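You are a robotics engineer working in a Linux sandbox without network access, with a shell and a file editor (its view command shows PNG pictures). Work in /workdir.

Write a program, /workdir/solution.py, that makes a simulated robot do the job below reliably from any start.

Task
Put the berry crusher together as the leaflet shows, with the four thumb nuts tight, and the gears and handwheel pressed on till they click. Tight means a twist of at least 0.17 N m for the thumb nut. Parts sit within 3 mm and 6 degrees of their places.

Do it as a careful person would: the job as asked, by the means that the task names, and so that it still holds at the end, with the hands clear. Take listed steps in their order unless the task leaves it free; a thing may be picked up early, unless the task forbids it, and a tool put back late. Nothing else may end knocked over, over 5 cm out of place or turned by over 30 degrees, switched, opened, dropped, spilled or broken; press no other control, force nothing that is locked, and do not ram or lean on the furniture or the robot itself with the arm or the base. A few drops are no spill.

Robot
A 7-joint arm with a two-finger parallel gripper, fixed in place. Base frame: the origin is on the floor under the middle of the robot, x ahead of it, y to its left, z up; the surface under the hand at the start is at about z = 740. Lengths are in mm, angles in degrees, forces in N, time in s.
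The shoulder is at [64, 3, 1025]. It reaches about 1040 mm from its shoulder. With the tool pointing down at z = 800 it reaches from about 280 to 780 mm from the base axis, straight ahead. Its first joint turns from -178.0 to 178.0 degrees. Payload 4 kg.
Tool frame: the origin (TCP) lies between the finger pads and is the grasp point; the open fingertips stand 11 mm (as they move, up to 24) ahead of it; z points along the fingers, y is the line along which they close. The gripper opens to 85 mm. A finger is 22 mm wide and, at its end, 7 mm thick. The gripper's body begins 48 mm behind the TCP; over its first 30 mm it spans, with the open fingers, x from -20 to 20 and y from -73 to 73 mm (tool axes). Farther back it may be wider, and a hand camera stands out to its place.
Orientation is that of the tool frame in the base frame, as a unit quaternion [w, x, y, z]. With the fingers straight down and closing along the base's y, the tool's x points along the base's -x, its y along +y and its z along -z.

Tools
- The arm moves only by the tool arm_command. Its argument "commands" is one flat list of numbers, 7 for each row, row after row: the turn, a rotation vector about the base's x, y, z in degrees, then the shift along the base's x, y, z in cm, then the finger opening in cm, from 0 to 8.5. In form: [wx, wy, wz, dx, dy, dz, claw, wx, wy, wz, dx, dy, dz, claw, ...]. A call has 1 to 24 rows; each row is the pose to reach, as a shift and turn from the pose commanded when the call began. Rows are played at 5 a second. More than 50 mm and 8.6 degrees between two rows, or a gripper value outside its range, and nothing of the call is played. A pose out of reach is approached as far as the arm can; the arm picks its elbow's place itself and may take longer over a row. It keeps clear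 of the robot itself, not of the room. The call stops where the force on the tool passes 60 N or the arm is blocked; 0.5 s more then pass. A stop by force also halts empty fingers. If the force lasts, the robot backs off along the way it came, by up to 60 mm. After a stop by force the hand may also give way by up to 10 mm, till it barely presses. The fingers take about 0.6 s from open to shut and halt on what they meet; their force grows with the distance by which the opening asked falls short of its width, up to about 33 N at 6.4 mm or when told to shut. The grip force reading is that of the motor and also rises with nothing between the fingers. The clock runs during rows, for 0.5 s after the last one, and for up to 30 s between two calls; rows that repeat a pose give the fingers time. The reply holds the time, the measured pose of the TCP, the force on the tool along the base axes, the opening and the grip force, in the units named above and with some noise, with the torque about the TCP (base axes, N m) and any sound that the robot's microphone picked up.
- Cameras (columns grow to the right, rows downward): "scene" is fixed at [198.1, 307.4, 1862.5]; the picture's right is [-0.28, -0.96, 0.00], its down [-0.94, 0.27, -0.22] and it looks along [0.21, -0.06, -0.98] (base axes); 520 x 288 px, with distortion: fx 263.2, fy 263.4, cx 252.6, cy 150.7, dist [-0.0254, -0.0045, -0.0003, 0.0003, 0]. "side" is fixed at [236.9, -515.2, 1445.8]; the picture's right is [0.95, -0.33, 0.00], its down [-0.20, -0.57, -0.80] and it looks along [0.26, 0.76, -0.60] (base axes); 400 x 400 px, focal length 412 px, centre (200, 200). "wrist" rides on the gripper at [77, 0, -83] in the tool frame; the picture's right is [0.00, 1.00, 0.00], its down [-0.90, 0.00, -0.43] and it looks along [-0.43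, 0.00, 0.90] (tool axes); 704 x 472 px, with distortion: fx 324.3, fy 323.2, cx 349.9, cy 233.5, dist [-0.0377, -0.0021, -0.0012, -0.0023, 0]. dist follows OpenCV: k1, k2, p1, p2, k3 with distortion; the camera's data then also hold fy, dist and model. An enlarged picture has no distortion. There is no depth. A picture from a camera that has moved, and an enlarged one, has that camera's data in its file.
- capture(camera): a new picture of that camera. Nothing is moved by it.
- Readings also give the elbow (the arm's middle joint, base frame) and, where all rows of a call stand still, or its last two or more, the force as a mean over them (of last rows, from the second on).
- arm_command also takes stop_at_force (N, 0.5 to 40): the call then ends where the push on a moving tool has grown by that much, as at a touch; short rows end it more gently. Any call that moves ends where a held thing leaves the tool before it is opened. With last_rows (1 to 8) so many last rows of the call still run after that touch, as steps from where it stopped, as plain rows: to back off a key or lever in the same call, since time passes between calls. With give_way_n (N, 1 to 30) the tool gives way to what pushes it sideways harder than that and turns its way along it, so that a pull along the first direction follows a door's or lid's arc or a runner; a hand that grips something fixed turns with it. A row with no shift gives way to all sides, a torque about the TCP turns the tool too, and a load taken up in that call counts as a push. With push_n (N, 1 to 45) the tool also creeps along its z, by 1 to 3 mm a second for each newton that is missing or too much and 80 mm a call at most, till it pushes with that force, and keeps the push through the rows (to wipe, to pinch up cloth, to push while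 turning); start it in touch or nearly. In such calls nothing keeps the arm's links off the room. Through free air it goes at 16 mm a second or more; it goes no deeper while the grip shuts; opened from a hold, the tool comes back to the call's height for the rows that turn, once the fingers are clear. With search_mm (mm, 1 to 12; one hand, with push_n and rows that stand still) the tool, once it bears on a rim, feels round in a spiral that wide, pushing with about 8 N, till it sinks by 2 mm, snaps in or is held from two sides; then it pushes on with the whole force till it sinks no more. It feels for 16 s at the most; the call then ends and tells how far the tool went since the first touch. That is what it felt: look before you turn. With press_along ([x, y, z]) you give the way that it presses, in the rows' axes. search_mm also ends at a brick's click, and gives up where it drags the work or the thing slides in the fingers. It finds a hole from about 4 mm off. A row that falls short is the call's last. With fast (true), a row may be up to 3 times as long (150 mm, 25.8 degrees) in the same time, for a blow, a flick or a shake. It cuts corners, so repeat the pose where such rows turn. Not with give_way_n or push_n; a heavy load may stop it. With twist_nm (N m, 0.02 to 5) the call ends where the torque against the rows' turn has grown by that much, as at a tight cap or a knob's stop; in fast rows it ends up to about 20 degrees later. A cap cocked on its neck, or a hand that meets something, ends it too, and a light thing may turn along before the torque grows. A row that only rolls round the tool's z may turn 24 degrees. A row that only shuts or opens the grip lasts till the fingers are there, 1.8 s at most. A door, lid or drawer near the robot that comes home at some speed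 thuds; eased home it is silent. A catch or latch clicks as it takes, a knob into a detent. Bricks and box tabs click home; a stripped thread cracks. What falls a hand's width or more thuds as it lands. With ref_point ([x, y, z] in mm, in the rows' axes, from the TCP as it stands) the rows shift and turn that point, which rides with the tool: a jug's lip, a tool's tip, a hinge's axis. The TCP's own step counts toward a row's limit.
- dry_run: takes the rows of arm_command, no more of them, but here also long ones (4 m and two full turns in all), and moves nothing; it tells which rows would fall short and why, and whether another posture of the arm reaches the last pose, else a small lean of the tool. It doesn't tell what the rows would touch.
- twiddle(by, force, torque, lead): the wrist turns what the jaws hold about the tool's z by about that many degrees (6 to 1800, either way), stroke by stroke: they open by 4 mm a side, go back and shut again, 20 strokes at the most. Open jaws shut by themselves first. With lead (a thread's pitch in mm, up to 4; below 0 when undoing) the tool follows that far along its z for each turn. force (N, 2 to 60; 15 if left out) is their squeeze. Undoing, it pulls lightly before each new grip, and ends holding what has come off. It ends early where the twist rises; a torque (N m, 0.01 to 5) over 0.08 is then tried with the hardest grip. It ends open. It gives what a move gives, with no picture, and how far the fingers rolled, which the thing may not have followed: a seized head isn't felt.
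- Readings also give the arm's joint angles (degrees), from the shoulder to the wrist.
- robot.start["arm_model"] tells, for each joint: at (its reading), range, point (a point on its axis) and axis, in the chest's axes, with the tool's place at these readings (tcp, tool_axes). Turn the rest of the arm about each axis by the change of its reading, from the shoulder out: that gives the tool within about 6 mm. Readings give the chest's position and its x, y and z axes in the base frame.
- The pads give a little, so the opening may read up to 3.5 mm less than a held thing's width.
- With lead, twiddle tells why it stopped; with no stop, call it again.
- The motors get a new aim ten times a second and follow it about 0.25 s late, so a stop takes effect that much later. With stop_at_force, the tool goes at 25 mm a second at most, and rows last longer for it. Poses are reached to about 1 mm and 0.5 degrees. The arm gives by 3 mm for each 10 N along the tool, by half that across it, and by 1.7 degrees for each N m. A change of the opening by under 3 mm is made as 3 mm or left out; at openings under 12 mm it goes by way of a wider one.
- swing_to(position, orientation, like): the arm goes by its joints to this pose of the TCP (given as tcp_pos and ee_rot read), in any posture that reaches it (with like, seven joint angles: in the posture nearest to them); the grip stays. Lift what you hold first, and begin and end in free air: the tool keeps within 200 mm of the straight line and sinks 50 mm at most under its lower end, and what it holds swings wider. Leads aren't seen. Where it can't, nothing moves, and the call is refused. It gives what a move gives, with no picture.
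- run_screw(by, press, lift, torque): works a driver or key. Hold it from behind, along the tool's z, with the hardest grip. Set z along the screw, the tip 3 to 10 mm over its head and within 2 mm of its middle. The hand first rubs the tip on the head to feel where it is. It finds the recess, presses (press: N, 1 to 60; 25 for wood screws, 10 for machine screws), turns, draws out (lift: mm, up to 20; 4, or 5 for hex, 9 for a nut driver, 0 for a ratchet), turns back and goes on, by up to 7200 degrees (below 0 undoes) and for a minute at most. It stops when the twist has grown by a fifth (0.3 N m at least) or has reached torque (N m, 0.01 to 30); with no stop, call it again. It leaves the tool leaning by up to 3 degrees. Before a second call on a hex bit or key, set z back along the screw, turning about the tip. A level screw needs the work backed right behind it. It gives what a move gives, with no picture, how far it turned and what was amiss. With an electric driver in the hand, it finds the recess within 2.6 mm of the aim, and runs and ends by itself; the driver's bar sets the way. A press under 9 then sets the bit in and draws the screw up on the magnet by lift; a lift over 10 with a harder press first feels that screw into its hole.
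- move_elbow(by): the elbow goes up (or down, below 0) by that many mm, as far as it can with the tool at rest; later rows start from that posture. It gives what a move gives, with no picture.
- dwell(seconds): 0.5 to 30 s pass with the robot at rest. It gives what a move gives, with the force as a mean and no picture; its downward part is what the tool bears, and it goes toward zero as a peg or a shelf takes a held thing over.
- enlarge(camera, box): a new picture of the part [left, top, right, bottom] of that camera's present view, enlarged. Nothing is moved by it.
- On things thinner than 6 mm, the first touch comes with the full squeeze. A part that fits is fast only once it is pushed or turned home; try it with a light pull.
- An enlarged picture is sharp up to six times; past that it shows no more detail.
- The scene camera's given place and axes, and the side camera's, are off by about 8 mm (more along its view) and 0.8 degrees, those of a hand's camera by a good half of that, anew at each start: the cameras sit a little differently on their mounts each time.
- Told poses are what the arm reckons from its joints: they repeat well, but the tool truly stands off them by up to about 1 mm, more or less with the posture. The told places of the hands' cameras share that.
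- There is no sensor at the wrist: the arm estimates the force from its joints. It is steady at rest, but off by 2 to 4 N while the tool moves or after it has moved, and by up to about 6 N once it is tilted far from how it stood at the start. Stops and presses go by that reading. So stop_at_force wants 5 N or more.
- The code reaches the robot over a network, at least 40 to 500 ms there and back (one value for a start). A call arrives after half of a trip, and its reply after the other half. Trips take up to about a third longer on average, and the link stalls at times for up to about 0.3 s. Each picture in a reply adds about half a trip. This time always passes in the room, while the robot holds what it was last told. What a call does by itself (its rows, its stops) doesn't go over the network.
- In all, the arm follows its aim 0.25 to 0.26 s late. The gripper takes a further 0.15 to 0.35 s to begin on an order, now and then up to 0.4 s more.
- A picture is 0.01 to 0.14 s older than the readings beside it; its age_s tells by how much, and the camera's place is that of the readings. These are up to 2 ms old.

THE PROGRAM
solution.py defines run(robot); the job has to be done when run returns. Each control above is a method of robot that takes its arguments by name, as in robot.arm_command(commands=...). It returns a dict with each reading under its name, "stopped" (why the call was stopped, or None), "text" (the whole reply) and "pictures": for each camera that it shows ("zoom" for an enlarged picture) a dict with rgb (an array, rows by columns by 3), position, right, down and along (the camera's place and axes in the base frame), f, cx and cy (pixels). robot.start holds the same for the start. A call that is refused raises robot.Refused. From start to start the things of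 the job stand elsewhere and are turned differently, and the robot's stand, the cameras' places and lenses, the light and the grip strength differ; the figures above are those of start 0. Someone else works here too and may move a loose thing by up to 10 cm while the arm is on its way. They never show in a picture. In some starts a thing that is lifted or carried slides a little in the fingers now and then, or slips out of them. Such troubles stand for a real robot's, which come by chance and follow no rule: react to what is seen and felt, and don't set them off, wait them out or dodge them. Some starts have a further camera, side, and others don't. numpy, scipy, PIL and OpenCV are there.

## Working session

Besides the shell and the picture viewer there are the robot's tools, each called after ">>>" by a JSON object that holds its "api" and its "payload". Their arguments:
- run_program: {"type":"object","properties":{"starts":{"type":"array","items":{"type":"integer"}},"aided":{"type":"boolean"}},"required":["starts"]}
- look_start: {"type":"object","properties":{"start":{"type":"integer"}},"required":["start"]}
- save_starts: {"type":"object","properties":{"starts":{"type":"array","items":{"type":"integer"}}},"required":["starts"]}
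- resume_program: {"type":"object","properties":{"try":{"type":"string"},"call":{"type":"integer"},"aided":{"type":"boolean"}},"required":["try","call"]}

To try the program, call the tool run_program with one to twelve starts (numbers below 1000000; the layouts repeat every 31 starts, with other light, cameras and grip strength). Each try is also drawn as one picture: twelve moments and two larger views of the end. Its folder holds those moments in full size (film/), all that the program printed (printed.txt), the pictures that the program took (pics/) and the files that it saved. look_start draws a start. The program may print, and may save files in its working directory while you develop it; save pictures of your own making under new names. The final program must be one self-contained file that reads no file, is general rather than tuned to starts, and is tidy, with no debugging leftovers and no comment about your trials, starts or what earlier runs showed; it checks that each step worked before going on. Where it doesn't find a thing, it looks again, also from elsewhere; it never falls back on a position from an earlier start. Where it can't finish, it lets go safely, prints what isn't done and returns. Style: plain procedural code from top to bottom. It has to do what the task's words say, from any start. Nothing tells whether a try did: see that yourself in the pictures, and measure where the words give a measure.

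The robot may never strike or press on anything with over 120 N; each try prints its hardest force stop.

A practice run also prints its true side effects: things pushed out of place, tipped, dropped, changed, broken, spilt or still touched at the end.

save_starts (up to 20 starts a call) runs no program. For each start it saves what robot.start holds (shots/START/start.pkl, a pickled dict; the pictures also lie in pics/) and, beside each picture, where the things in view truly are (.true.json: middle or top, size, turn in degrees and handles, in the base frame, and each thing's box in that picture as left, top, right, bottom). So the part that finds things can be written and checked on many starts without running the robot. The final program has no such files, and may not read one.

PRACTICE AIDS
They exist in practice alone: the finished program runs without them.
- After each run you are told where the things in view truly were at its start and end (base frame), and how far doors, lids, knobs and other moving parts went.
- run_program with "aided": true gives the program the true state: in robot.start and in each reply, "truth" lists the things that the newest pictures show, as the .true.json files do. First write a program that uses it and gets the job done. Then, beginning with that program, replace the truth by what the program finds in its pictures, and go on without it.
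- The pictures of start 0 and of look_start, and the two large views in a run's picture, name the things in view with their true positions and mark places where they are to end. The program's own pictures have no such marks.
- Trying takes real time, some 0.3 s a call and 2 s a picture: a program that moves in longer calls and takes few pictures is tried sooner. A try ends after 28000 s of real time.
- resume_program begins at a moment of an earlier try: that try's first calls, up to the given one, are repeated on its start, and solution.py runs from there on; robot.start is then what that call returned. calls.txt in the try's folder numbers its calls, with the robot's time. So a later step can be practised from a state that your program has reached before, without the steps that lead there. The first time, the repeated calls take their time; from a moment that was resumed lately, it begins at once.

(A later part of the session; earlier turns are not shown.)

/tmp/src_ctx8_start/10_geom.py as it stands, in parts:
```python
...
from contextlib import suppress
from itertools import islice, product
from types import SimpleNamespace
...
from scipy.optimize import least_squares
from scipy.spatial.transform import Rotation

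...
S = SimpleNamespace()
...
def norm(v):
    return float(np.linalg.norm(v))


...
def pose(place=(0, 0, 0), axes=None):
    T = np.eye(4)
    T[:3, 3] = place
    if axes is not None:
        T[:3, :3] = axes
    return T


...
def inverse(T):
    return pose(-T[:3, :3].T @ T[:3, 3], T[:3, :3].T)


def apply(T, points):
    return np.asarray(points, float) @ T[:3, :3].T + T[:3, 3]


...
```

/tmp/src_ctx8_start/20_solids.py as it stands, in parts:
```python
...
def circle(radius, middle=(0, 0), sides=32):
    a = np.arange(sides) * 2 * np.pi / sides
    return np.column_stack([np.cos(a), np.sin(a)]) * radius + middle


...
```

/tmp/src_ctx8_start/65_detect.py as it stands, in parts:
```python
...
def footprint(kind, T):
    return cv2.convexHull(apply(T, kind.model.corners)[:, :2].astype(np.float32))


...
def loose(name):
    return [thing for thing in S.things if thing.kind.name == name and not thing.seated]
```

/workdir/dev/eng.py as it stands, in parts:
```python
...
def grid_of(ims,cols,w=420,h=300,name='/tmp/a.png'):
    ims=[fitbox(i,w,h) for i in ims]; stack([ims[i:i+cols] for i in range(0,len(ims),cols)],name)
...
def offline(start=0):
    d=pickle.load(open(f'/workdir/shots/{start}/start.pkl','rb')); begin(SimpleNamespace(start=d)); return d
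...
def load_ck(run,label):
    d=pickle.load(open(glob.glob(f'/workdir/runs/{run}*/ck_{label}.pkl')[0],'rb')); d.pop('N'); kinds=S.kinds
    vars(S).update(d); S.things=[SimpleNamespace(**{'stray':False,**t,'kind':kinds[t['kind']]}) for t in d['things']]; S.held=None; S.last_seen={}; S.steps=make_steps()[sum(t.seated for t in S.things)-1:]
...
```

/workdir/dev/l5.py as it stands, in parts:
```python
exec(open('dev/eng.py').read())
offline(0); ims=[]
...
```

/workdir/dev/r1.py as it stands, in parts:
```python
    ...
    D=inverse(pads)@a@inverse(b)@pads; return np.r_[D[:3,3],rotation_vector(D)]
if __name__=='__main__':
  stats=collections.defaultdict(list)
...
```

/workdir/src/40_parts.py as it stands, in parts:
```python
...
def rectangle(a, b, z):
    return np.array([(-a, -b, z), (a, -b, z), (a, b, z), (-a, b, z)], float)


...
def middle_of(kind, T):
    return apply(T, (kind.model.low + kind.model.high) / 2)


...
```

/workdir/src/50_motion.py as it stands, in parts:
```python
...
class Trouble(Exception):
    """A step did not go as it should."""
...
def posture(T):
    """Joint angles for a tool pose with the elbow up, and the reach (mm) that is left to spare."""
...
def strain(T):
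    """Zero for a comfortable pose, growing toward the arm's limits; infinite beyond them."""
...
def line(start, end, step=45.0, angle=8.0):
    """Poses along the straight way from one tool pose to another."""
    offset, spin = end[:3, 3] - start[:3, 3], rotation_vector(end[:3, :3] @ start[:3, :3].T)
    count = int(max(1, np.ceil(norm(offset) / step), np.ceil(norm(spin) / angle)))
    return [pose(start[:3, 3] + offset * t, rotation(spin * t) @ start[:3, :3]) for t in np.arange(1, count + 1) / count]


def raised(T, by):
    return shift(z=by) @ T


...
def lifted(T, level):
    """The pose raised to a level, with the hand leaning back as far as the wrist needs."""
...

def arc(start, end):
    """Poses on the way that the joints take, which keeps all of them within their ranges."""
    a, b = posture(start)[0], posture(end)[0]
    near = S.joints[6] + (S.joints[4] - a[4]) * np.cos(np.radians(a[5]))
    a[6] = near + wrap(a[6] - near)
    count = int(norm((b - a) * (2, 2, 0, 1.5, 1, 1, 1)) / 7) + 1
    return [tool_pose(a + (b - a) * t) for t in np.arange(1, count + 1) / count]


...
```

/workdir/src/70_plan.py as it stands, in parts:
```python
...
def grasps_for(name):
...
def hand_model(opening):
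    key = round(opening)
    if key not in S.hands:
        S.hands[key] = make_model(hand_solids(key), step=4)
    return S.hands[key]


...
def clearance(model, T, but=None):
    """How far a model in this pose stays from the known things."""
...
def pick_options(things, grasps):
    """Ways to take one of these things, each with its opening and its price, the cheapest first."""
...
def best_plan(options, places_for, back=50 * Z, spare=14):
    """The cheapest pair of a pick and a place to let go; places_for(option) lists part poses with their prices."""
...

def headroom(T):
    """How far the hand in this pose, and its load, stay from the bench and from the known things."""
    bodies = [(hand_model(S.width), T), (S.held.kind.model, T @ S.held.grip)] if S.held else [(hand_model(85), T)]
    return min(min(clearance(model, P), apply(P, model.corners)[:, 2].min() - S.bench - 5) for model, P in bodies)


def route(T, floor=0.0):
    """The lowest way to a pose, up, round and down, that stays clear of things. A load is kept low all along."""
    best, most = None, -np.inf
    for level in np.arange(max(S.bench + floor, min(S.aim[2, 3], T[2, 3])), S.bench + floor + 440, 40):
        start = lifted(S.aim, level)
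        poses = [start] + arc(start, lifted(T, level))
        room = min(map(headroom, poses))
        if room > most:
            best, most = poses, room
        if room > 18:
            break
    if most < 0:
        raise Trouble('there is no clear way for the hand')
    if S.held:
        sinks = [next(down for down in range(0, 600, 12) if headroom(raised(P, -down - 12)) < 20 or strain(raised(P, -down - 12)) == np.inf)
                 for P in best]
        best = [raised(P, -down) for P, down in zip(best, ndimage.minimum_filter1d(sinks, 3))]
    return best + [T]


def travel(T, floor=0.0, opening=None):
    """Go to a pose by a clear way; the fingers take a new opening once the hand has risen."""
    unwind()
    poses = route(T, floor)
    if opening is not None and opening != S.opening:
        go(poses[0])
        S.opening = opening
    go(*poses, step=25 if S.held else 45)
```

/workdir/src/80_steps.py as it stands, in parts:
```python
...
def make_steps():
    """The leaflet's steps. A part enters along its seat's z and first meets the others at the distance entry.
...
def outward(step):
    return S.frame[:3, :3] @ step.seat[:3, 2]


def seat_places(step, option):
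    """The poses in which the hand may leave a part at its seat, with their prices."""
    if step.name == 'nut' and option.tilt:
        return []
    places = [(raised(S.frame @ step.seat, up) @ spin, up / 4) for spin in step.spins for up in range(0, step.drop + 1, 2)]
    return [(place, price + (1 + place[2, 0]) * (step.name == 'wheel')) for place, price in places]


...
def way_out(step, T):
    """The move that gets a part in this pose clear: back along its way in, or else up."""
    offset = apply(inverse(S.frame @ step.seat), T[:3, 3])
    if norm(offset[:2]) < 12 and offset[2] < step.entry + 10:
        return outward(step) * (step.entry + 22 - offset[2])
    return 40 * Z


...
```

```bash
cd /workdir && cp -r src /tmp/src_ctx9_start && cat > dev/m1.py <<'EOF'
# top maps of layouts
exec(open('dev/eng.py').read())
offline(0)
def tomap(p): q=apply(inverse(S.frame),np.c_[np.asarray(p)[:,:2],np.full(len(p),S.bench)]); return np.c_[q[:,0]*0.5+320,220-q[:,1]*0.5].round().astype(np.int32)
def base_map():
    im=np.full((400,640,3),255,np.uint8)
    cv2.rectangle(im,(320-310,220-200),(320+310,220+132),(200,200,200),1)
    for t in S.things: cv2.polylines(im,[tomap(footprint(t.kind,t.T)[:,0])],True,(0,120,0) if t.seated else (0,0,0),1); cv2.putText(im,t.kind.name[:2],tuple(tomap([t.T[:3,3]])[0].tolist()),0,0.35,(255,0,0))
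    cv2.polylines(im,[tomap(S.used_bench[:,0])],True,(0,160,255),1)
    for r in (330,700): cv2.circle(im,tuple(tomap([S.shoulder])[0].tolist()),r//2,(200,150,150),1)
    return im
if __name__=='__main__':
    ims=[]
    for r in sys.argv[1:]:
        load_ck(r,'s0'); ims.append(base_map())
    grid_of(ims,3,640,400)
EOF
python3 dev/m1.py 023_start62 023_start63 023_start64 023_start65 023_start66 023_start67 024_start72 024_start74 024_start76
```

```text
(no output)
```

View /tmp/a.png

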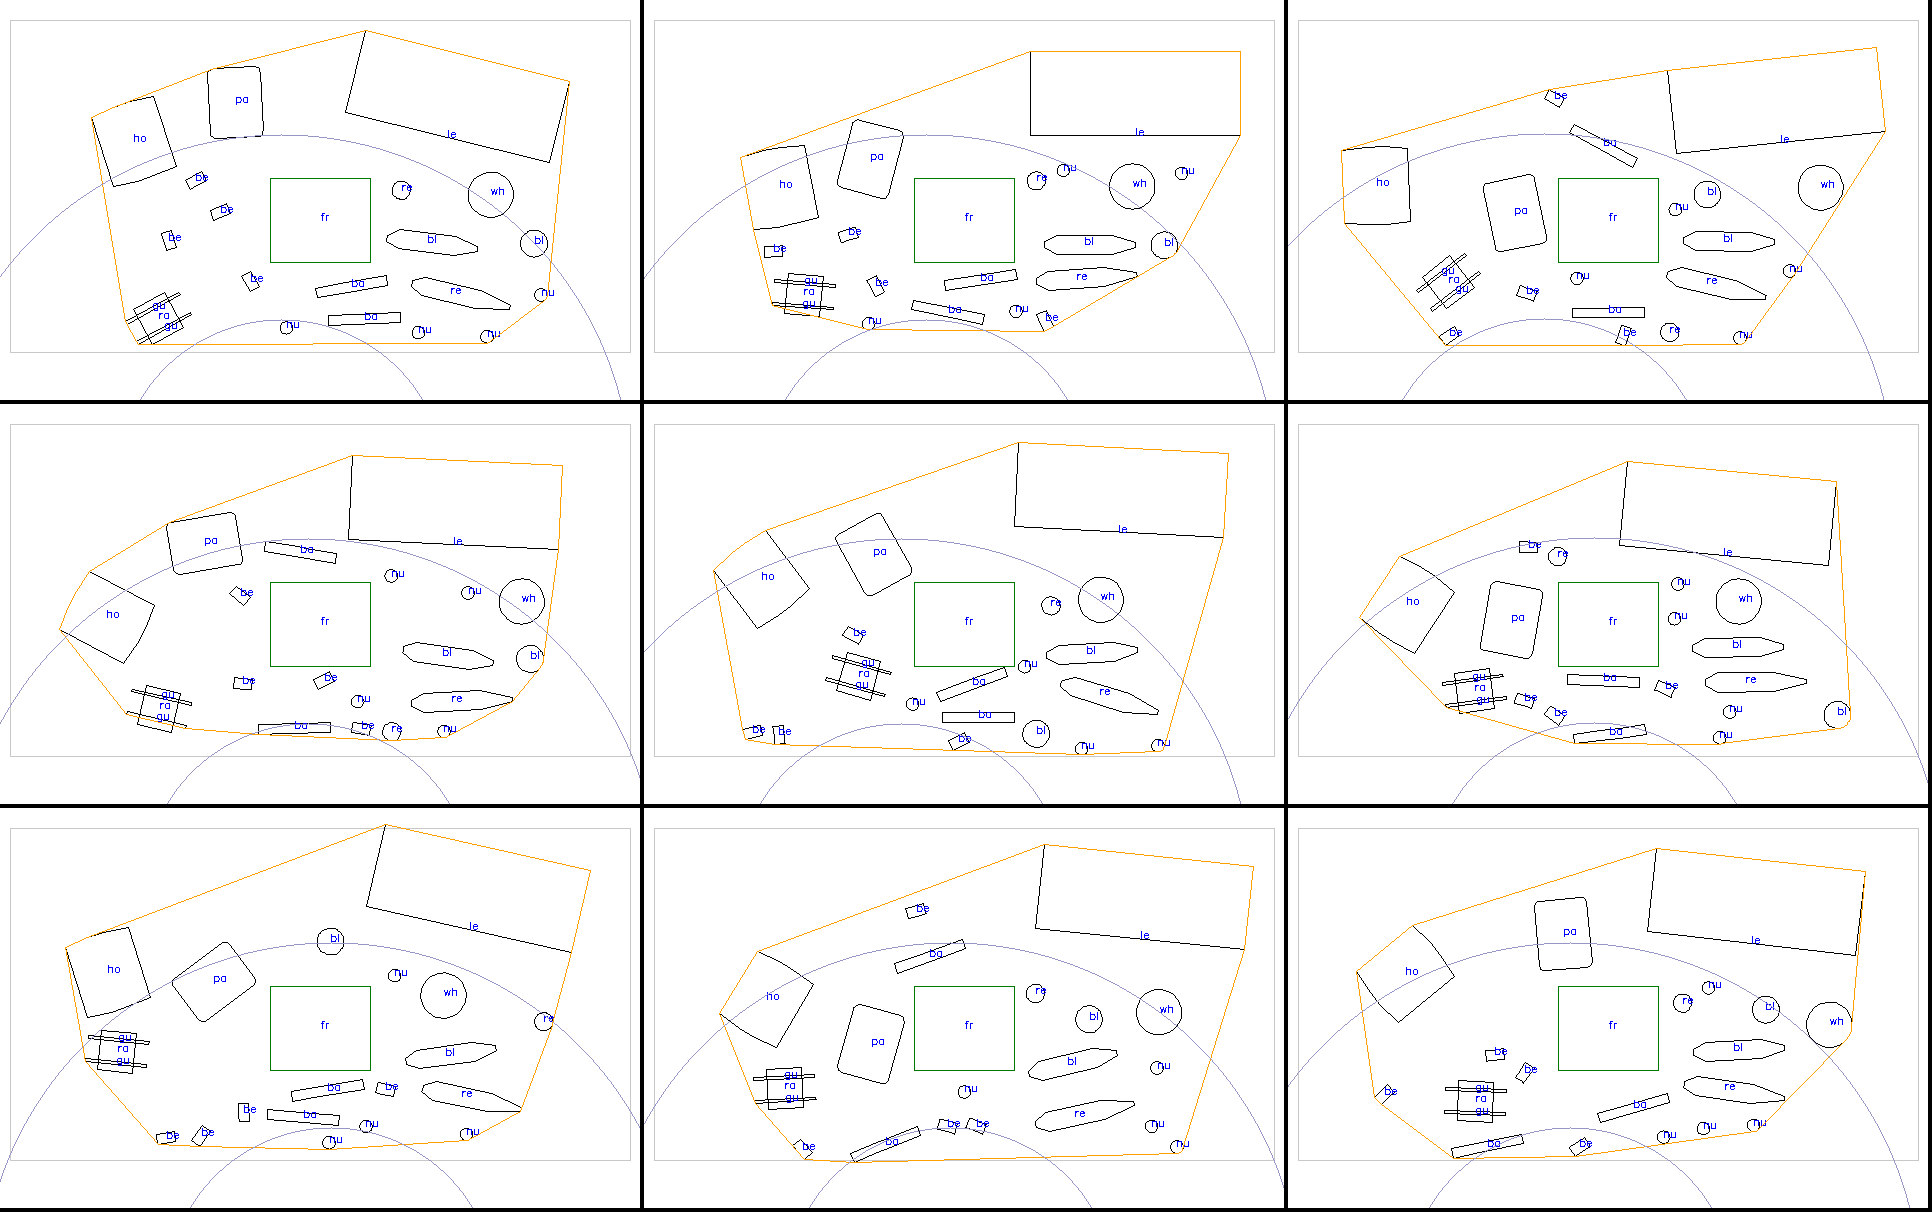

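```bash
cd /workdir && python3 - <<'EOF'
import re
def sub(f,a,b):
    s=open(f).read(); assert s.count(a)==1,(f,a,s.count(a)); open(f,'w').write(s.replace(a,b))
sub('src/10_geom.py','from scipy.spatial.transform import Rotation','from scipy.sparse.csgraph import dijkstra\nfrom scipy.spatial.distance import cdist\nfrom scipy.spatial.transform import Rotation')
sub('src/50_motion.py','def arc(start, end):','def arc(start, end, least=1):')
sub('src/50_motion.py','    count = int(norm((b - a) * (2, 2, 0, 1.5, 1, 1, 1)) / 7) + 1\n','    count = max(least, int(norm((b - a) * (2, 2, 0, 1.5, 1, 1, 1)) / 7) + 1)\n')
s=open('src/70_plan.py').read()
i=s.index('def headroom(T):'); j=s.index('def travel(')
new='''def headroom(T):
    """How far the hand in this pose, and its load, stay from the bench and from the known things."""
    bodies = [(hand_model(S.width), T), (S.held.kind.model, T @ S.held.grip)] if S.held else [(hand_model(85), T)]
    return min(min(clearance(model, P), apply(P, model.corners)[:, 2].min() - S.bench + 6) for model, P in bodies)


def high_route(T, floor):
    """The lowest way to a pose, up, round and down, that stays clear of things."""
    best, most = None, -np.inf
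    for level in np.arange(max(S.bench + floor, min(S.aim[2, 3], T[2, 3])), S.bench + floor + 440, 40):
        start = lifted(S.aim, level)
        poses = [start] + arc(start, lifted(T, level))
        room = min(map(headroom, poses))
        if room > most:
            best, most = poses, room
        if room > 18:
            break
    if most < 0:
        raise Trouble('there is no clear way for the hand')
    return best


def hazard(points):
    """How bad it is to carry the load over these points: near other things, the frame, the bench's edge or the arm's limits."""
    def beyond(outline):
        return -np.array([cv2.pointPolygonTest(outline, point, True) for point in points.tolist()])

    size = norm((S.held.kind.model.high - S.held.kind.model.low)[:2]) / 2
    total = 1 + np.maximum(beyond(S.used_bench) + 50, 0) / 8 + np.maximum(abs(cdist(points, [S.shoulder[:2]])[:, 0] - 500) - 160, 0) / 10
    total += np.maximum(size + 35 - beyond(footprint(S.kinds['frame'], S.frame)), 0) / 5
    return total + sum(4 * np.clip(1 - beyond(footprint(thing.kind, thing.T)) / (size + 30), 0, 1)
                       for thing in S.things if thing is not S.held)


def safe_track(start, end):
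    """The line over the bench, from one point to another, along which a load meets the least hazard."""
    low, high = S.used_bench.min((0, 1)), S.used_bench.max((0, 1))
    points = np.vstack([start, end, np.mgrid[low[0]:high[0]:25, low[1]:high[1]:25].reshape(2, -1).T])
    lengths, hazards = cdist(points, points).astype(np.float32) + 0.01, hazard(points).astype(np.float32)
    near = lengths < 60
    near[0, 1] = True
    before = dijkstra(near * lengths * np.where(lengths < 60, hazards + hazards[:, None], 1000), indices=1, return_predecessors=True)[1]
    track = [0]
    while track[-1] != 1:
        track.append(before[track[-1]])
    return points[track]


def low_route(T):
    """The way for a load to a pose: along a safe track, and everywhere as low as is clear. None if the arm cannot follow it."""
    def load(P):
        return middle_of(S.held.kind, P @ S.held.grip)

    track = safe_track(load(S.aim)[:2], load(T)[:2])
    marks = np.r_[0, np.cumsum(np.linalg.norm(np.diff(track, axis=0), axis=1))]
    poses, levels = [], []
    turning = [S.aim] + arc(S.aim, T, int(marks[-1] / 24) + 1)
    for P, mark in zip(turning, np.linspace(0, marks[-1], len(turning))):
        poses.append(pose([np.interp(mark, marks, along) for along in track.T] + [S.bench] - load(P)) @ P)
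        clear = takewhile(lambda up: headroom(raised(poses[-1], up)) > 18, range(320, 0, -8))
        levels.append(min((up for up in clear if strain(raised(poses[-1], up)) < np.inf), default=np.inf))
    if max(levels) < np.inf:
        poses = [raised(P, up) for P, up in zip(poses, ndimage.maximum_filter1d(levels, 3))]
        return poses if max(map(strain, poses)) < np.inf else None


'''
s=s[:i]+new+s[j:]
s=s.replace("    poses = route(T, floor)\n","    poses = (S.held and low_route(T) or high_route(T, floor)) + [T]\n")
open('src/70_plan.py','w').write(s)
sub('src/10_geom.py','from itertools import islice, product','from itertools import islice, product, takewhile')
sub('src/80_steps.py','    return 40 * Z\n','    return 20 * Z\n')
EOF
cat > dev/m2.py <<'EOF'
# carry routes of all steps from the checkpoints of a run
exec(open('dev/m1.py').read().split("if __name__")[0])
ims=[]
for run in sys.argv[2:]:
  steps=make_steps(); out=[]
  for k,step in enumerate(steps):
    try: load_ck(run,f's{k}')
    except IndexError: break
    S.shunned=[]
    plan=best_plan(pick_options(loose(step.name), grasps_for(step.name)), lambda option: seat_places(step, option), outward(step) * (step.entry + 32), 5)
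    if not plan: continue
    o,place=plan; th=o.thing; im=base_map()
    S.held=th; th.grip=inverse(o.G); th.width=S.width=o.width; S.aim=raised(th.T@o.G,20); S.joints=posture(S.aim)[0]
    T=pose(outward(step)*(step.entry+32))@pose((S.frame@step.seat)[:3,3],place[:3,:3])@o.G
    t=time.time(); R=low_route(T); t=time.time()-t
    if R is None: out.append(f'{step.name[:6]}:NONE'); R=high_route(T,0); col=(255,0,255)
    else: col=None
    poses=[S.aim]
    for P in R+[T]: poses+=line(poses[-1],P,25)
    worst=min(headroom(P) for P in poses[2:]); 
    if col is None: out.append(f'{step.name[:6]}:{len(poses)}/{worst:.0f}/{t:.1f}s'+('!' if max(map(strain,poses))==np.inf else ''))
    for P in poses:
        L=P@th.grip; h=apply(L,th.kind.model.corners)[:,2].min()-S.bench
        cv2.circle(im,tuple(tomap([middle_of(th.kind,L)])[0].tolist()),3,col or (0,int(max(0,200-h*2)),int(min(255,h*2))),-1)
    cv2.putText(im,step.name,(15,385),0,0.6,(0,0,0)); ims.append(im[:,60:600])
  print(run,*out,flush=True)
if sys.argv[1]=='1': grid_of(ims[:20],5,400,300)
EOF
python3 dev/m2.py 1 024_start73
```

```text
024_start73 pan:38/10/1.4s bearin:18/12/0.7s bearin:26/12/1.3s bearin:30/12/1.2s bearin:21/12/1.0s blue r:22/18/1.1s red ro:NONE guard:35/5/1.6s guard:32/5/1.5s bar:29/13/1.3s bar:34/18/1.8s nut:26/18/1.6s nut:37/18/2.3s nut:26/19/1.3s nut:23/19/1.3s blue g:24/12/1.3s red ge:36/18/2.7s wheel:23/18/1.2s hopper:28/18/1.0s
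```

View /tmp/a.png

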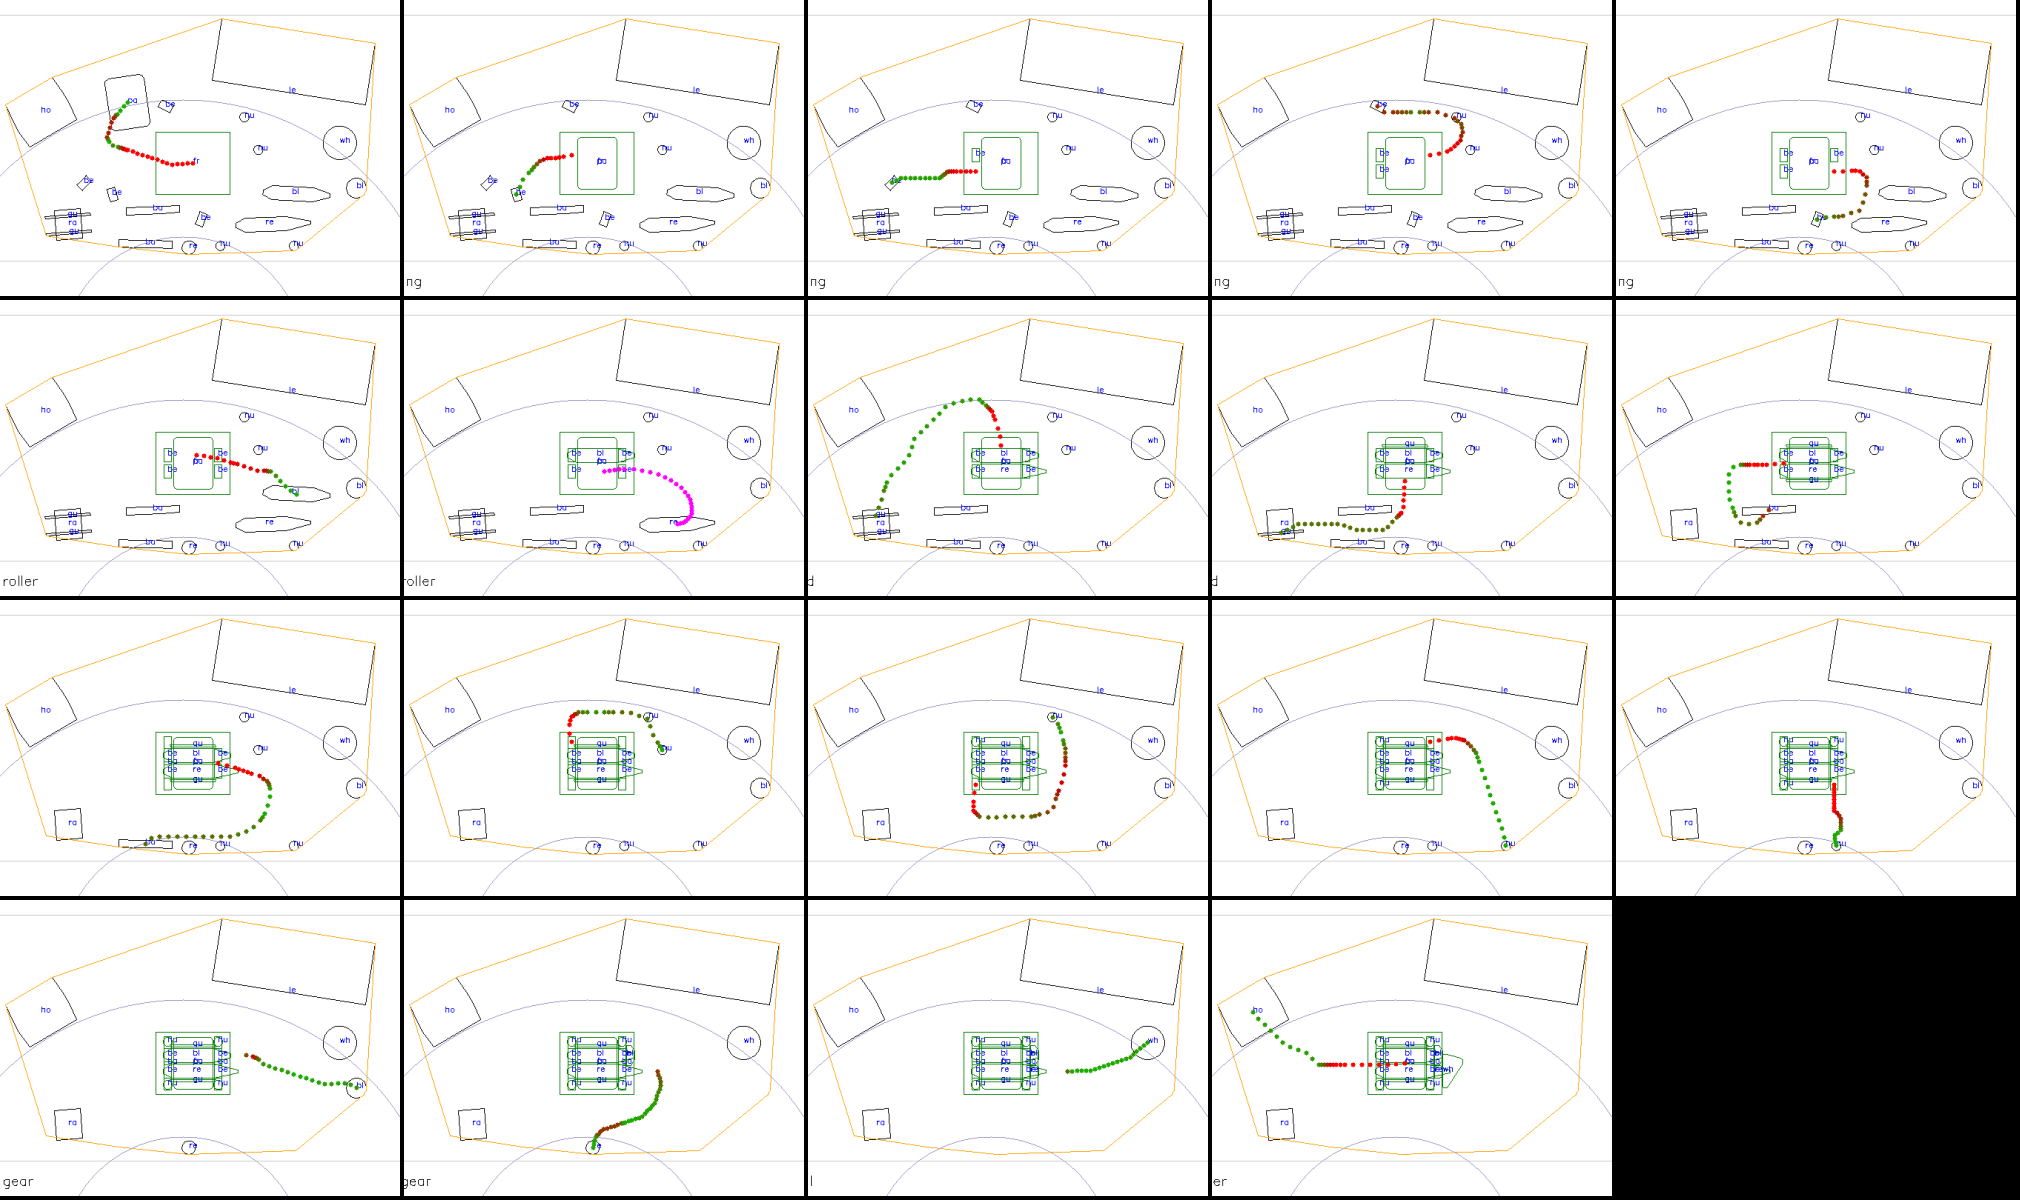

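```bash
cd /workdir && (python3 dev/m2.py 0 022_start0 022_start32 022_start33 022_start34 022_start36 > /tmp/o1.txt & python3 dev/m2.py 0 022_start37 022_start40 022_start42 022_start43 022_start8 > /tmp/o2.txt; wait); cat /tmp/o1.txt /tmp/o2.txt | sed 's/\/[0-9.]*s//g'
```

```text
022_start0 pan:34/10 bearin:22/12 bearin:23/12 bearin:41/12 bearin:41/11 blue r:22/18 red ro:NONE guard:45/5 guard:37/5 bar:36/18 bar:32/18 nut:47/18 nut:30/18 nut:23/19 nut:26/19 blue g:26/4 red ge:24/18 wheel:NONE hopper:48/18
022_start32 pan:30/10 bearin:36/12 bearin:19/12 bearin:36/12 blue r:21/18 red ro:NONE guard:38/5 guard:34/5 bar:30/19 bar:25/15 nut:33/18 nut:32/19 nut:39/18 blue g:30/2 red ge:25/19 wheel:NONE hopper:27/25
022_start33 pan:36/10 bearin:29/12 bearin:21/12 bearin:24/12 bearin:44/12 blue r:19/18 red ro:32/18 guard:44/5 guard:38/5 bar:29/19 bar:21/22 nut:44/18 nut:34/19 nut:44/6 blue g:29/12 red ge:32/19 wheel:16/19 hopper:30/18
022_start34 pan:33/10 bearin:16/12 bearin:20/12 bearin:26/12 bearin:26/12 blue r:21/18 red ro:31/18 guard:35/5 guard:29/5 bar:32/19 bar:33/18 nut:23/19 nut:26/19 nut:27/19 nut:23/19 blue g:24/12 red ge:31/19 wheel:19/18 hopper:37/18
022_start36 pan:31/10 bearin:23/12 bearin:21/12 bearin:21/12 bearin:44/12 blue r:20/18 red ro:27/18 guard:37/5 guard:34/5 bar:32/19 bar:23/10 nut:36/19 nut:24/19 nut:14/14 blue g:26/12 red ge:64/18 wheel:39/19 hopper:26/18
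022_start37 pan:44/10 bearin:29/12 bearin:29/12 bearin:42/12 bearin:42/12 blue r:21/18 red ro:79/18 guard:37/5 guard:38/5 bar:33/19 bar:27/19 nut:43/18 nut:20/19 nut:36/18 nut:22/17 blue g:25/9 red ge:36/7 wheel:25/19 hopper:44/23
022_start40 pan:33/10 bearin:32/12 bearin:21/12 bearin:33/12 bearin:21/12 blue r:20/18 red ro:22/18 guard:37/5 guard:34/5 bar:39/19 bar:40/18 nut:53/18 nut:33/19 nut:24/17 nut:20/19 blue g:27/12 red ge:28/15 wheel:29/19 hopper:27/18
022_start42 pan:34/10 bearin:17/12 bearin:25/12 bearin:44/12 bearin:21/12 blue r:22/18 red ro:21/18 guard:36/5 guard:32/5 bar:30/13 bar:34/18 nut:44/18
022_start43 pan:32/10 bearin:26/12 bearin:27/12 bearin:30/12 blue r:22/18 red ro:23/18 guard:40/5 guard:34/5 bar:27/19 bar:60/18 nut:44/19 nut:35/19 nut:27/19 nut:27/19 blue g:25/12 red ge:23/17 wheel:NONE
022_start8 pan:32/10 bearin:20/12 bearin:31/12 bearin:48/12 bearin:26/12 blue r:21/18 red ro:21/18 guard:42/5 guard:36/5 bar:32/19 bar:37/18 nut:47/18 nut:34/18 nut:22/19 nut:21/19 blue g:NONE red ge:28/18 wheel:20/18 hopper:34/18
```

```bash
cd /workdir && cat > dev/m3.py <<'EOF'
exec(open('dev/m1.py').read().split("if __name__")[0])
steps=make_steps()
for a in sys.argv[1:]:
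    run,k=a.split(':'); k=int(k); step=steps[k]; load_ck(run,f's{k}'); S.shunned=[]
    plan=best_plan(pick_options(loose(step.name), grasps_for(step.name)), lambda option: seat_places(step, option), outward(step) * (step.entry + 32), 5)
    o,place=plan; th=o.thing
    S.held=th; th.grip=inverse(o.G); th.width=S.width=o.width; S.aim=raised(th.T@o.G,20); S.joints=posture(S.aim)[0]
    T=pose(outward(step)*(step.entry+32))@pose((S.frame@step.seat)[:3,3],place[:3,:3])@o.G
    load=lambda P: middle_of(th.kind,P@th.grip)
    track = safe_track(load(S.aim)[:2], load(T)[:2]); print(a,step.name,o.tilt)
    marks = np.r_[0, np.cumsum(np.linalg.norm(np.diff(track, axis=0), axis=1))]
    turning = [S.aim] + arc(S.aim, T, int(marks[-1] / 24) + 1)
    for P, mark in zip(turning, np.linspace(0, marks[-1], len(turning))):
        Q=pose([np.interp(mark, marks, along) for along in track.T] + [S.bench] - load(P)) @ P
        clear=list(takewhile(lambda up: headroom(raised(Q, up)) > 18, range(320, 0, -8)))
        q,sp=posture(raised(Q,clear[-1])) if clear else (0,0)
        print(apply(inverse(S.frame),load(Q))[:2].round(),clear[-1:], [up for up in clear if strain(raised(Q,up))<np.inf][-1:], np.round(q), round(sp), posture(P)[0].round())
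EOF
python3 dev/m3.py 022_start0:6 022_start0:17 022_start8:15 022_start32:15 2>&1 | cut -c1-170
```

```text
022_start0:6 red roller 8
[ 280. -149.] [32] [32] [  8.  43.   0.  96.  12.  38. 104.] 239 [  8.  43.   0.  96.  12.  39. 105.]
[ 280. -130.] [32] [32] [  8.  43.   0.  96.  10.  35. 106.] 238 [  9.  42.   0.  98.  11.  35. 104.]
[ 279. -112.] [32] [32] [  8.  43.   0.  96.   9.  32. 108.] 239 [ 11.  40.   0. 101.  10.  31. 104.]
[265. -99.] [32] [32] [ 10.  43.   0.  99.   7.  28. 108.] 250 [ 13.  39.   0. 103.   9.  27. 104.]
[252. -85.] [32] [32] [ 11.  42.   0. 101.   5.  24. 109.] 261 [ 15.  38.   0. 105.   8.  24. 104.]
[238. -72.] [32] [32] [ 12.  42.   0. 103.   3.  20. 110.] 271 [ 16.  37.   0. 108.   7.  20. 104.]
[224. -61.] [40] [40] [ 14.  40.   0. 105.   0.  16. 112.] 282 [ 18.  36.   0. 110.   5.  16. 103.]
[205. -61.] [128] [128] [ 15.  29.   0. 106.  -2.  25. 114.] 285 [ 20.  35.   0. 112.   4.  12. 103.]
[186. -59.] [160] [160] [ 16.  24.   0. 108.  -4.  25. 115.] 295 [ 22.  34.   0. 115.   3.   9. 103.]
[168. -53.] [160] [160] [ 18.  23.   0. 111.  -6.  20. 116.] 311 [ 23.  33.   0. 117.   2.   5. 103.]
[150. -47.] [168] [168] [ 20.  21.   0. 114.  -9.  17. 117.] 324 [ 25.  32.   0. 119.   1.   1. 102.]
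[132. -41.] [168] [168] [ 22.  21.   0. 117. -13.  12. 119.] 340 [ 27.  31.   0. 122.   0.  -3. 102.]
[114. -35.] [176] [176] [ 24.  19.   0. 119. -17.   9. 122.] 352 [ 29.  30.   0. 124.  -1.  -7. 102.]
[ 96. -29.] [184] [184] [ 26.  18.   0. 121. -22.   6. 125.] 363 [ 30.  29.   0. 126.  -2. -10. 102.]
[ 77. -26.] [176] [176] [ 28.  19.   0. 125.  42.  -2.  60.] 382 [ 32.  28.   0. 128.  -3. -14. 102.]
[ 58. -26.] [176] [176] [ 31.  19.   0. 128.   4.  -7.  96.] 400 [ 34.  27.   0. 131.  -4. -18. 101.]
[ 40. -24.] [168] [168] [ 34.  20.   0. 132.  -3. -15. 101.] 419 [ 36.  25.   0. 133.  -5. -22. 101.]
[ 21. -22.] [152] [152] [ 37.  24.   0. 135.  -6. -24. 101.] 438 [ 37.  24.   0. 135.  -6. -25. 101.]
022_start0:17 wheel 30
[340.  52.] [40] [40] [21. 61.  0. 62. 37. 50. 92.] 103 [21. 61.  0. 62. 36. 50. 92.]
[336.  48.] [48] [48] [21. 61.  0. 59. 33. 54. 88.] 92 [20. 61.  0. 62. 34. 51. 86.]
[333.  45.] [48] [48] [20. 62.  0. 55. 29. 58. 83.] 82 [19. 62.  0. 62. 31. 53. 80.]
[329.  42.] [48] [48] [20. 63.  0. 52. 26. 62. 78.] 73 [18. 62.  0. 61. 29. 54. 74.]
[326.  38.] [48] [48] [19. 65.  0. 48. 23. 66. 72.] 63 [18. 63.  0. 61. 26. 56. 68.]
[323.  35.] [48] [48] [18. 66.  0. 45. 21. 70. 66.] 54 [17. 63.  0. 61. 23. 57. 62.]
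[319.  32.] [56] [56] [18. 67.  0. 41. 18. 75. 61.] 45 [16. 64.  0. 61. 21. 58. 56.]
[316.  28.] [56] [56] [17. 68.  0. 37. 16. 79. 55.] 36 [15. 64.  0. 61. 18. 60. 50.]
[312.  25.] [56] [56] [16. 70.  0. 32. 14. 84. 48.] 29 [14. 65.  0. 60. 16. 61. 44.]
[309.  21.] [56] [56] [15. 72.  0. 28. 11. 88. 42.] 21 [13. 65.  0. 60. 13. 62. 38.]
[306.  18.] [56] [56] [14. 74.  0. 23.  9. 93. 35.] 15 [13. 66.  0. 60. 10. 64. 32.]
[302.  14.] [56] [56] [13. 76.  0. 18.  7. 97. 29.] 9 [12. 66.  0. 60.  8. 65. 26.]
[299.  11.] [56] [] [ 12.  79.   0.  11.   5. 103.  22.] 3 [11. 67.  0. 60.  5. 66. 20.]
[295.   9.] [56] [] [ 11.  84.   0.   0.   2. 111.  15.] -2 [10. 67.  0. 59.  3. 68. 14.]
[290.   7.] [56] [] [ 10.  84.   0.   0.  -0. 112.   7.] -7 [ 9. 68.  0. 59.  0. 69.  8.]
[286.   6.] [48] [] [  9.  85.   0.   0.  -3. 113.  -1.] -10 [ 8. 68.  0. 59. -3. 71.  2.]
[281.   4.] [48] [] [  8.  85.   0.   0.  -6. 114.  -9.] -14 [ 8. 69.  0. 59. -5. 72. -4.]
[276.   3.] [48] [] [  7.  86.   0.   0.  -8. 115. -17.] -17 [  7.  69.   0.  59.  -8.  73. -10.]
[272.   1.] [48] [] [  6.  86.   0.   0. -11. 116. -25.] -19 [  6.  70.   0.  59. -10.  75. -16.]
[267.  -0.] [48] [] [  5.  87.   0.   0. -14. 117. -32.] -20 [  5.  70.   0.  58. -13.  76. -22.]
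[263.  -2.] [40] [] [  4.  88.   0.   0. -17. 117. -40.] -20 [  4.  71.   0.  58. -15.  77. -28.]
[258.  -3.] [48] [] [  3.  88.   0.   0. -20. 118. -48.] -20 [  3.  71.   0.  58. -18.  79. -34.]
[254.  -5.] [48] [] [  2.  88.   0.   0. -23. 119. -56.] -19 [  3.  72.   0.  58. -21.  80. -40.]
[249.  -6.] [48] [] [  1.  89.   0.   0. -26. 119. -63.] -17 [  2.  72.   0.  58. -23.  81. -47.]
[245.  -8.] [56] [] [  0.  89.   0.   0. -30. 120. -71.] -15 [  1.  73.   0.  57. -26.  83. -53.]
[240.  -8.] [56] [] [ -1.  90.   0.   0. -33. 120. -79.] -13 [  0.  73.   0.  57. -28.  84. -59.]
[235.  -8.] [56] [] [ -2.  91.   0.   0. -36. 120. -86.] -10 [ -1.  74.   0.  57. -31.  86. -65.]
[230.  -8.] [64] [] [ -2.  91.   0.   0. -39. 120. -94.] -6 [ -2.  74.   0.  57. -34.  87. -71.]
[225.  -8.] [64] [] [  -3.   92.    0.    0.  -42.  120. -102.] -2 [ -2.  75.   0.  57. -36.  88. -77.]
[220.  -8.] [64] [] [  -4.   88.    0.   11.  -43.  115. -104.] 3 [ -3.  76.   0.  56. -39.  90. -83.]
[216.  -8.] [64] [64] [  -5.   86.    0.   18.  -45.  112. -108.] 9 [ -4.  76.   0.  56. -41.  91. -89.]
[211.  -8.] [64] [64] [  -6.   85.    0.   23.  -47.  110. -112.] 15 [ -5.  77.   0.  56. -44.  92. -95.]
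[207. -10.] [64] [64] [  -7.   84.    0.   28.  -49.  108. -116.] 22 [  -6.   77.    0.   56.  -47.   94. -101.]
[204. -14.] [64] [64] [  -8.   83.    0.   33.  -51.  107. -120.] 29 [  -7.   78.    0.   56.  -49.   95. -107.]
[200. -17.] [64] [64] [  -9.   83.    0.   37.  -53.  106. -123.] 37 [  -7.   78.    0.   56.  -52.   96. -113.]
[197. -21.] [64] [64] [ -10.   83.    0.   41.  -55.  105. -127.] 45 [  -8.   79.    0.   55.  -54.   98. -119.]
[193. -24.] [64] [64] [ -10.   83.    0.   44.  -57.  104. -131.] 53 [  -9.   79.    0.   55.  -57.   99. -125.]
[190. -25.] [64] [64] [ -11.   83.    0.   47.  -60.  103. -135.] 61 [ -10.   80.    0.   55.  -60.  101. -131.]
[185. -23.] [72] [72] [ -11.   82.    0.   51.  -62.  103. -139.] 69 [ -11.   80.    0.   55.  -62.  102. -137.]
[180. -22.] [72] [72] [ -12.   83.    0.   53.  -65.  103. -143.] 76 [ -12.   81.    0.   55.  -65.  103. -143.]
022_start8:15 blue gear -22
[237.  84.] [24] [24] [ 25.  56.   0.  70.  25.  42. -66.] 129 [ 25.  55.   0.  70.  25.  43. -66.]
[235.  80.] [24] [24] [ 25.  57.   0.  66.  21.  48. -62.] 115 [ 24.  57.   0.  68.  21.  46. -62.]
[233.  76.] [32] [32] [ 24.  58.   0.  61.  16.  54. -58.] 100 [ 23.  58.   0.  67.  18.  48. -59.]
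[231.  72.] [32] [32] [ 23.  59.   0.  57.  13.  59. -54.] 86 [ 22.  59.   0.  65.  14.  51. -56.]
[228.  68.] [40] [40] [ 22.  60.   0.  52.  10.  65. -51.] 73 [ 21.  60.   0.  64.  11.  53. -53.]
[225.  65.] [40] [40] [ 20.  62.   0.  47.   6.  70. -48.] 61 [ 19.  62.   0.  63.   7.  56. -49.]
[222.  62.] [40] [40] [ 19.  64.   0.  43.   3.  75. -46.] 50 [ 18.  63.   0.  61.   4.  58. -46.]
[218.  58.] [40] [40] [ 18.  66.   0.  38.   0.  80. -43.] 40 [ 17.  64.   0.  60.   0.  61. -43.]
[215.  55.] [40] [40] [ 16.  69.   0.  34.  -3.  85. -41.] 31 [ 16.  66.   0.  58.  -3.  63. -39.]
[212.  52.] [48] [48] [ 15.  70.   0.  29.  -6.  90. -39.] 22 [ 15.  67.   0.  57.  -6.  66. -36.]
[209.  49.] [48] [48] [ 13.  73.   0.  24.  -9.  95. -37.] 16 [ 14.  68.   0.  55. -10.  69. -33.]
[205.  45.] [56] [56] [ 12.  75.   0.  19. -13. 100. -35.] 10 [ 12.  69.   0.  54. -13.  71. -30.]
[202.  42.] [56] [56] [ 10.  77.   0.  15. -16. 104. -34.] 6 [ 11.  71.   0.  53. -17.  74. -26.]
[199.  39.] [64] [] [  8.  80.   0.  10. -20. 108. -33.] 2 [ 10.  72.   0.  51. -20.  76. -23.]
[196.  36.] [72] [] [  7.  83.   0.   2. -25. 114. -33.] 0 [  9.  73.   0.  50. -24.  79. -20.]
[192.  32.] [72] [] [  5.  85.   0.   0. -29. 116. -32.] 0 [  8.  75.   0.  48. -27.  81. -16.]
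[189.  29.] [80] [] [  4.  86.   0.   0. -33. 117. -30.] 0 [  7.  76.   0.  47. -31.  84. -13.]
[186.  26.] [80] [] [  2.  84.   0.   6. -36. 114. -26.] 1 [  5.  77.   0.  45. -34.  86. -10.]
[183.  22.] [80] [] [  1.  84.   0.  11. -39. 113. -21.] 3 [  4.  79.   0.  44. -38.  89.  -7.]
[179.  19.] [80] [80] [ -1.  84.   0.  15. -42. 112. -17.] 6 [  3.  80.   0.  43. -41.  91.  -3.]
[176.  16.] [72] [72] [ -2.  84.   0.  18. -45. 111. -12.] 9 [  2.  81.   0.  41. -44.  94.   0.]
[171.  17.] [72] [72] [ -3.  85.   0.  20. -49. 110.  -7.] 11 [  1.  82.   0.  40. -48.  96.   3.]
[167.  18.] [72] [72] [ -4.  86.   0.  21. -52. 110.  -3.] 13 [ -0.  84.   0.  38. -51.  99.   7.]
[162.  19.] [72] [72] [ -5.  87.   0.  23. -56. 110.   2.] 15 [ -2.  85.   0.  37. -55. 102.  10.]
[158.  19.] [80] [80] [ -5.  87.   0.  26. -59. 110.   7.] 18 [ -3.  86.   0.  36. -58. 104.  13.]
[153.  20.] [80] [80] [ -6.  89.   0.  27. -62. 111.  12.] 21 [ -4.  88.   0.  34. -62. 107.  17.]
[149.  21.] [120] [120] [ -6.  85.   0.  33. -66. 111.  17.] 30 [ -5.  89.   0.  33. -65. 109.  20.]
[144.  22.] [120] [120] [ -6.  86.   0.  35. -69. 112.  23.] 33 [ -6.  90.   0.  31. -69. 112.  23.]
022_start32:15 blue gear -22
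[399. -50.] [24] [24] [  5.  52.   0.  79.  21.  32. -46.] 163 [  5.  51.   0.  79.  20.  32. -45.]
[389. -47.] [24] [24] [  6.  53.   0.  75.  17.  37. -43.] 149 [  5.  53.   0.  77.  17.  35. -43.]
[379. -44.] [32] [32] [  6.  53.   0.  71.  13.  43. -40.] 134 [  4.  54.   0.  75.  14.  38. -40.]
[369. -42.] [32] [32] [  6.  54.   0.  68.   9.  48. -38.] 122 [  4.  56.   0.  73.  10.  41. -38.]
[359. -42.] [32] [32] [  5.  55.   0.  65.   6.  53. -36.] 111 [  3.  57.   0.  71.   7.  44. -35.]
[348. -42.] [32] [32] [  5.  57.   0.  62.   3.  58. -33.] 101 [  3.  59.   0.  69.   3.  48. -32.]
[338. -42.] [32] [32] [  4.  58.   0.  59.  -0.  62. -31.] 92 [  3.  60.   0.  68.  -0.  51. -30.]
[327. -42.] [40] [40] [  3.  59.   0.  56.  -3.  67. -29.] 83 [  2.  62.   0.  66.  -4.  54. -27.]
[317. -42.] [40] [40] [  2.  60.   0.  53.  -6.  71. -27.] 76 [  2.  63.   0.  64.  -7.  57. -25.]
[306. -42.] [40] [40] [  1.  61.   0.  51.  -9.  74. -25.] 70 [  1.  65.   0.  62. -10.  60. -22.]
[296. -40.] [40] [40] [  1.  63.   0.  48. -13.  78. -23.] 63 [  1.  66.   0.  60. -14.  63. -19.]
[287. -37.] [40] [40] [ -0.  65.   0.  46. -16.  81. -21.] 57 [  0.  68.   0.  58. -17.  66. -17.]
[277. -34.] [40] [40] [ -1.  66.   0.  44. -19.  84. -19.] 51 [ -0.  69.   0.  56. -21.  69. -14.]
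[267. -30.] [40] [40] [ -2.  68.   0.  41. -23.  87. -16.] 47 [ -0.  71.   0.  54. -24.  72. -11.]
[257. -27.] [40] [40] [ -3.  70.   0.  40. -26.  90. -14.] 43 [ -1.  72.   0.  53. -28.  75.  -9.]
[247. -24.] [40] [40] [ -4.  72.   0.  38. -29.  92. -12.] 40 [ -1.  74.   0.  51. -31.  78.  -6.]
[237. -20.] [48] [48] [ -5.  73.   0.  37. -33.  94.  -9.] 38 [ -2.  76.   0.  49. -35.  81.  -4.]
[227. -17.] [48] [48] [ -5.  75.   0.  36. -36.  96.  -6.] 36 [ -2.  77.   0.  47. -38.  84.  -1.]
[217. -14.] [48] [48] [ -6.  77.   0.  36. -40.  98.  -3.] 35 [ -3.  79.   0.  45. -41.  87.   2.]
[208. -11.] [48] [48] [ -6.  78.   0.  35. -43.  99.  -0.] 34 [ -3.  80.   0.  43. -45.  90.   4.]
[198.  -7.] [48] [48] [ -7.  80.   0.  35. -47. 101.   3.] 34 [ -3.  82.   0.  41. -48.  93.   7.]
[190.  -0.] [56] [56] [ -7.  82.   0.  33. -51. 103.   6.] 30 [ -4.  83.   0.  40. -52.  97.   9.]
[183.   7.] [64] [64] [ -7.  85.   0.  31. -55. 106.   8.] 26 [ -4.  85.   0.  38. -55. 100.  12.]
[174.  12.] [88] [88] [ -7.  84.   0.  31. -59. 108.  10.] 27 [ -5.  86.   0.  36. -59. 103.  15.]
[164.  15.] [104] [104] [ -7.  84.   0.  33. -62. 109.  14.] 29 [ -5.  88.   0.  34. -62. 106.  17.]
[154.  18.] [112] [112] [ -6.  85.   0.  33. -66. 110.  18.] 30 [ -6.  89.   0.  32. -65. 109.  20.]
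[144.  22.] [120] [120] [ -6.  87.   0.  34. -69. 112.  22.] 31 [ -6.  91.   0.  30. -69. 112.  22.]
```

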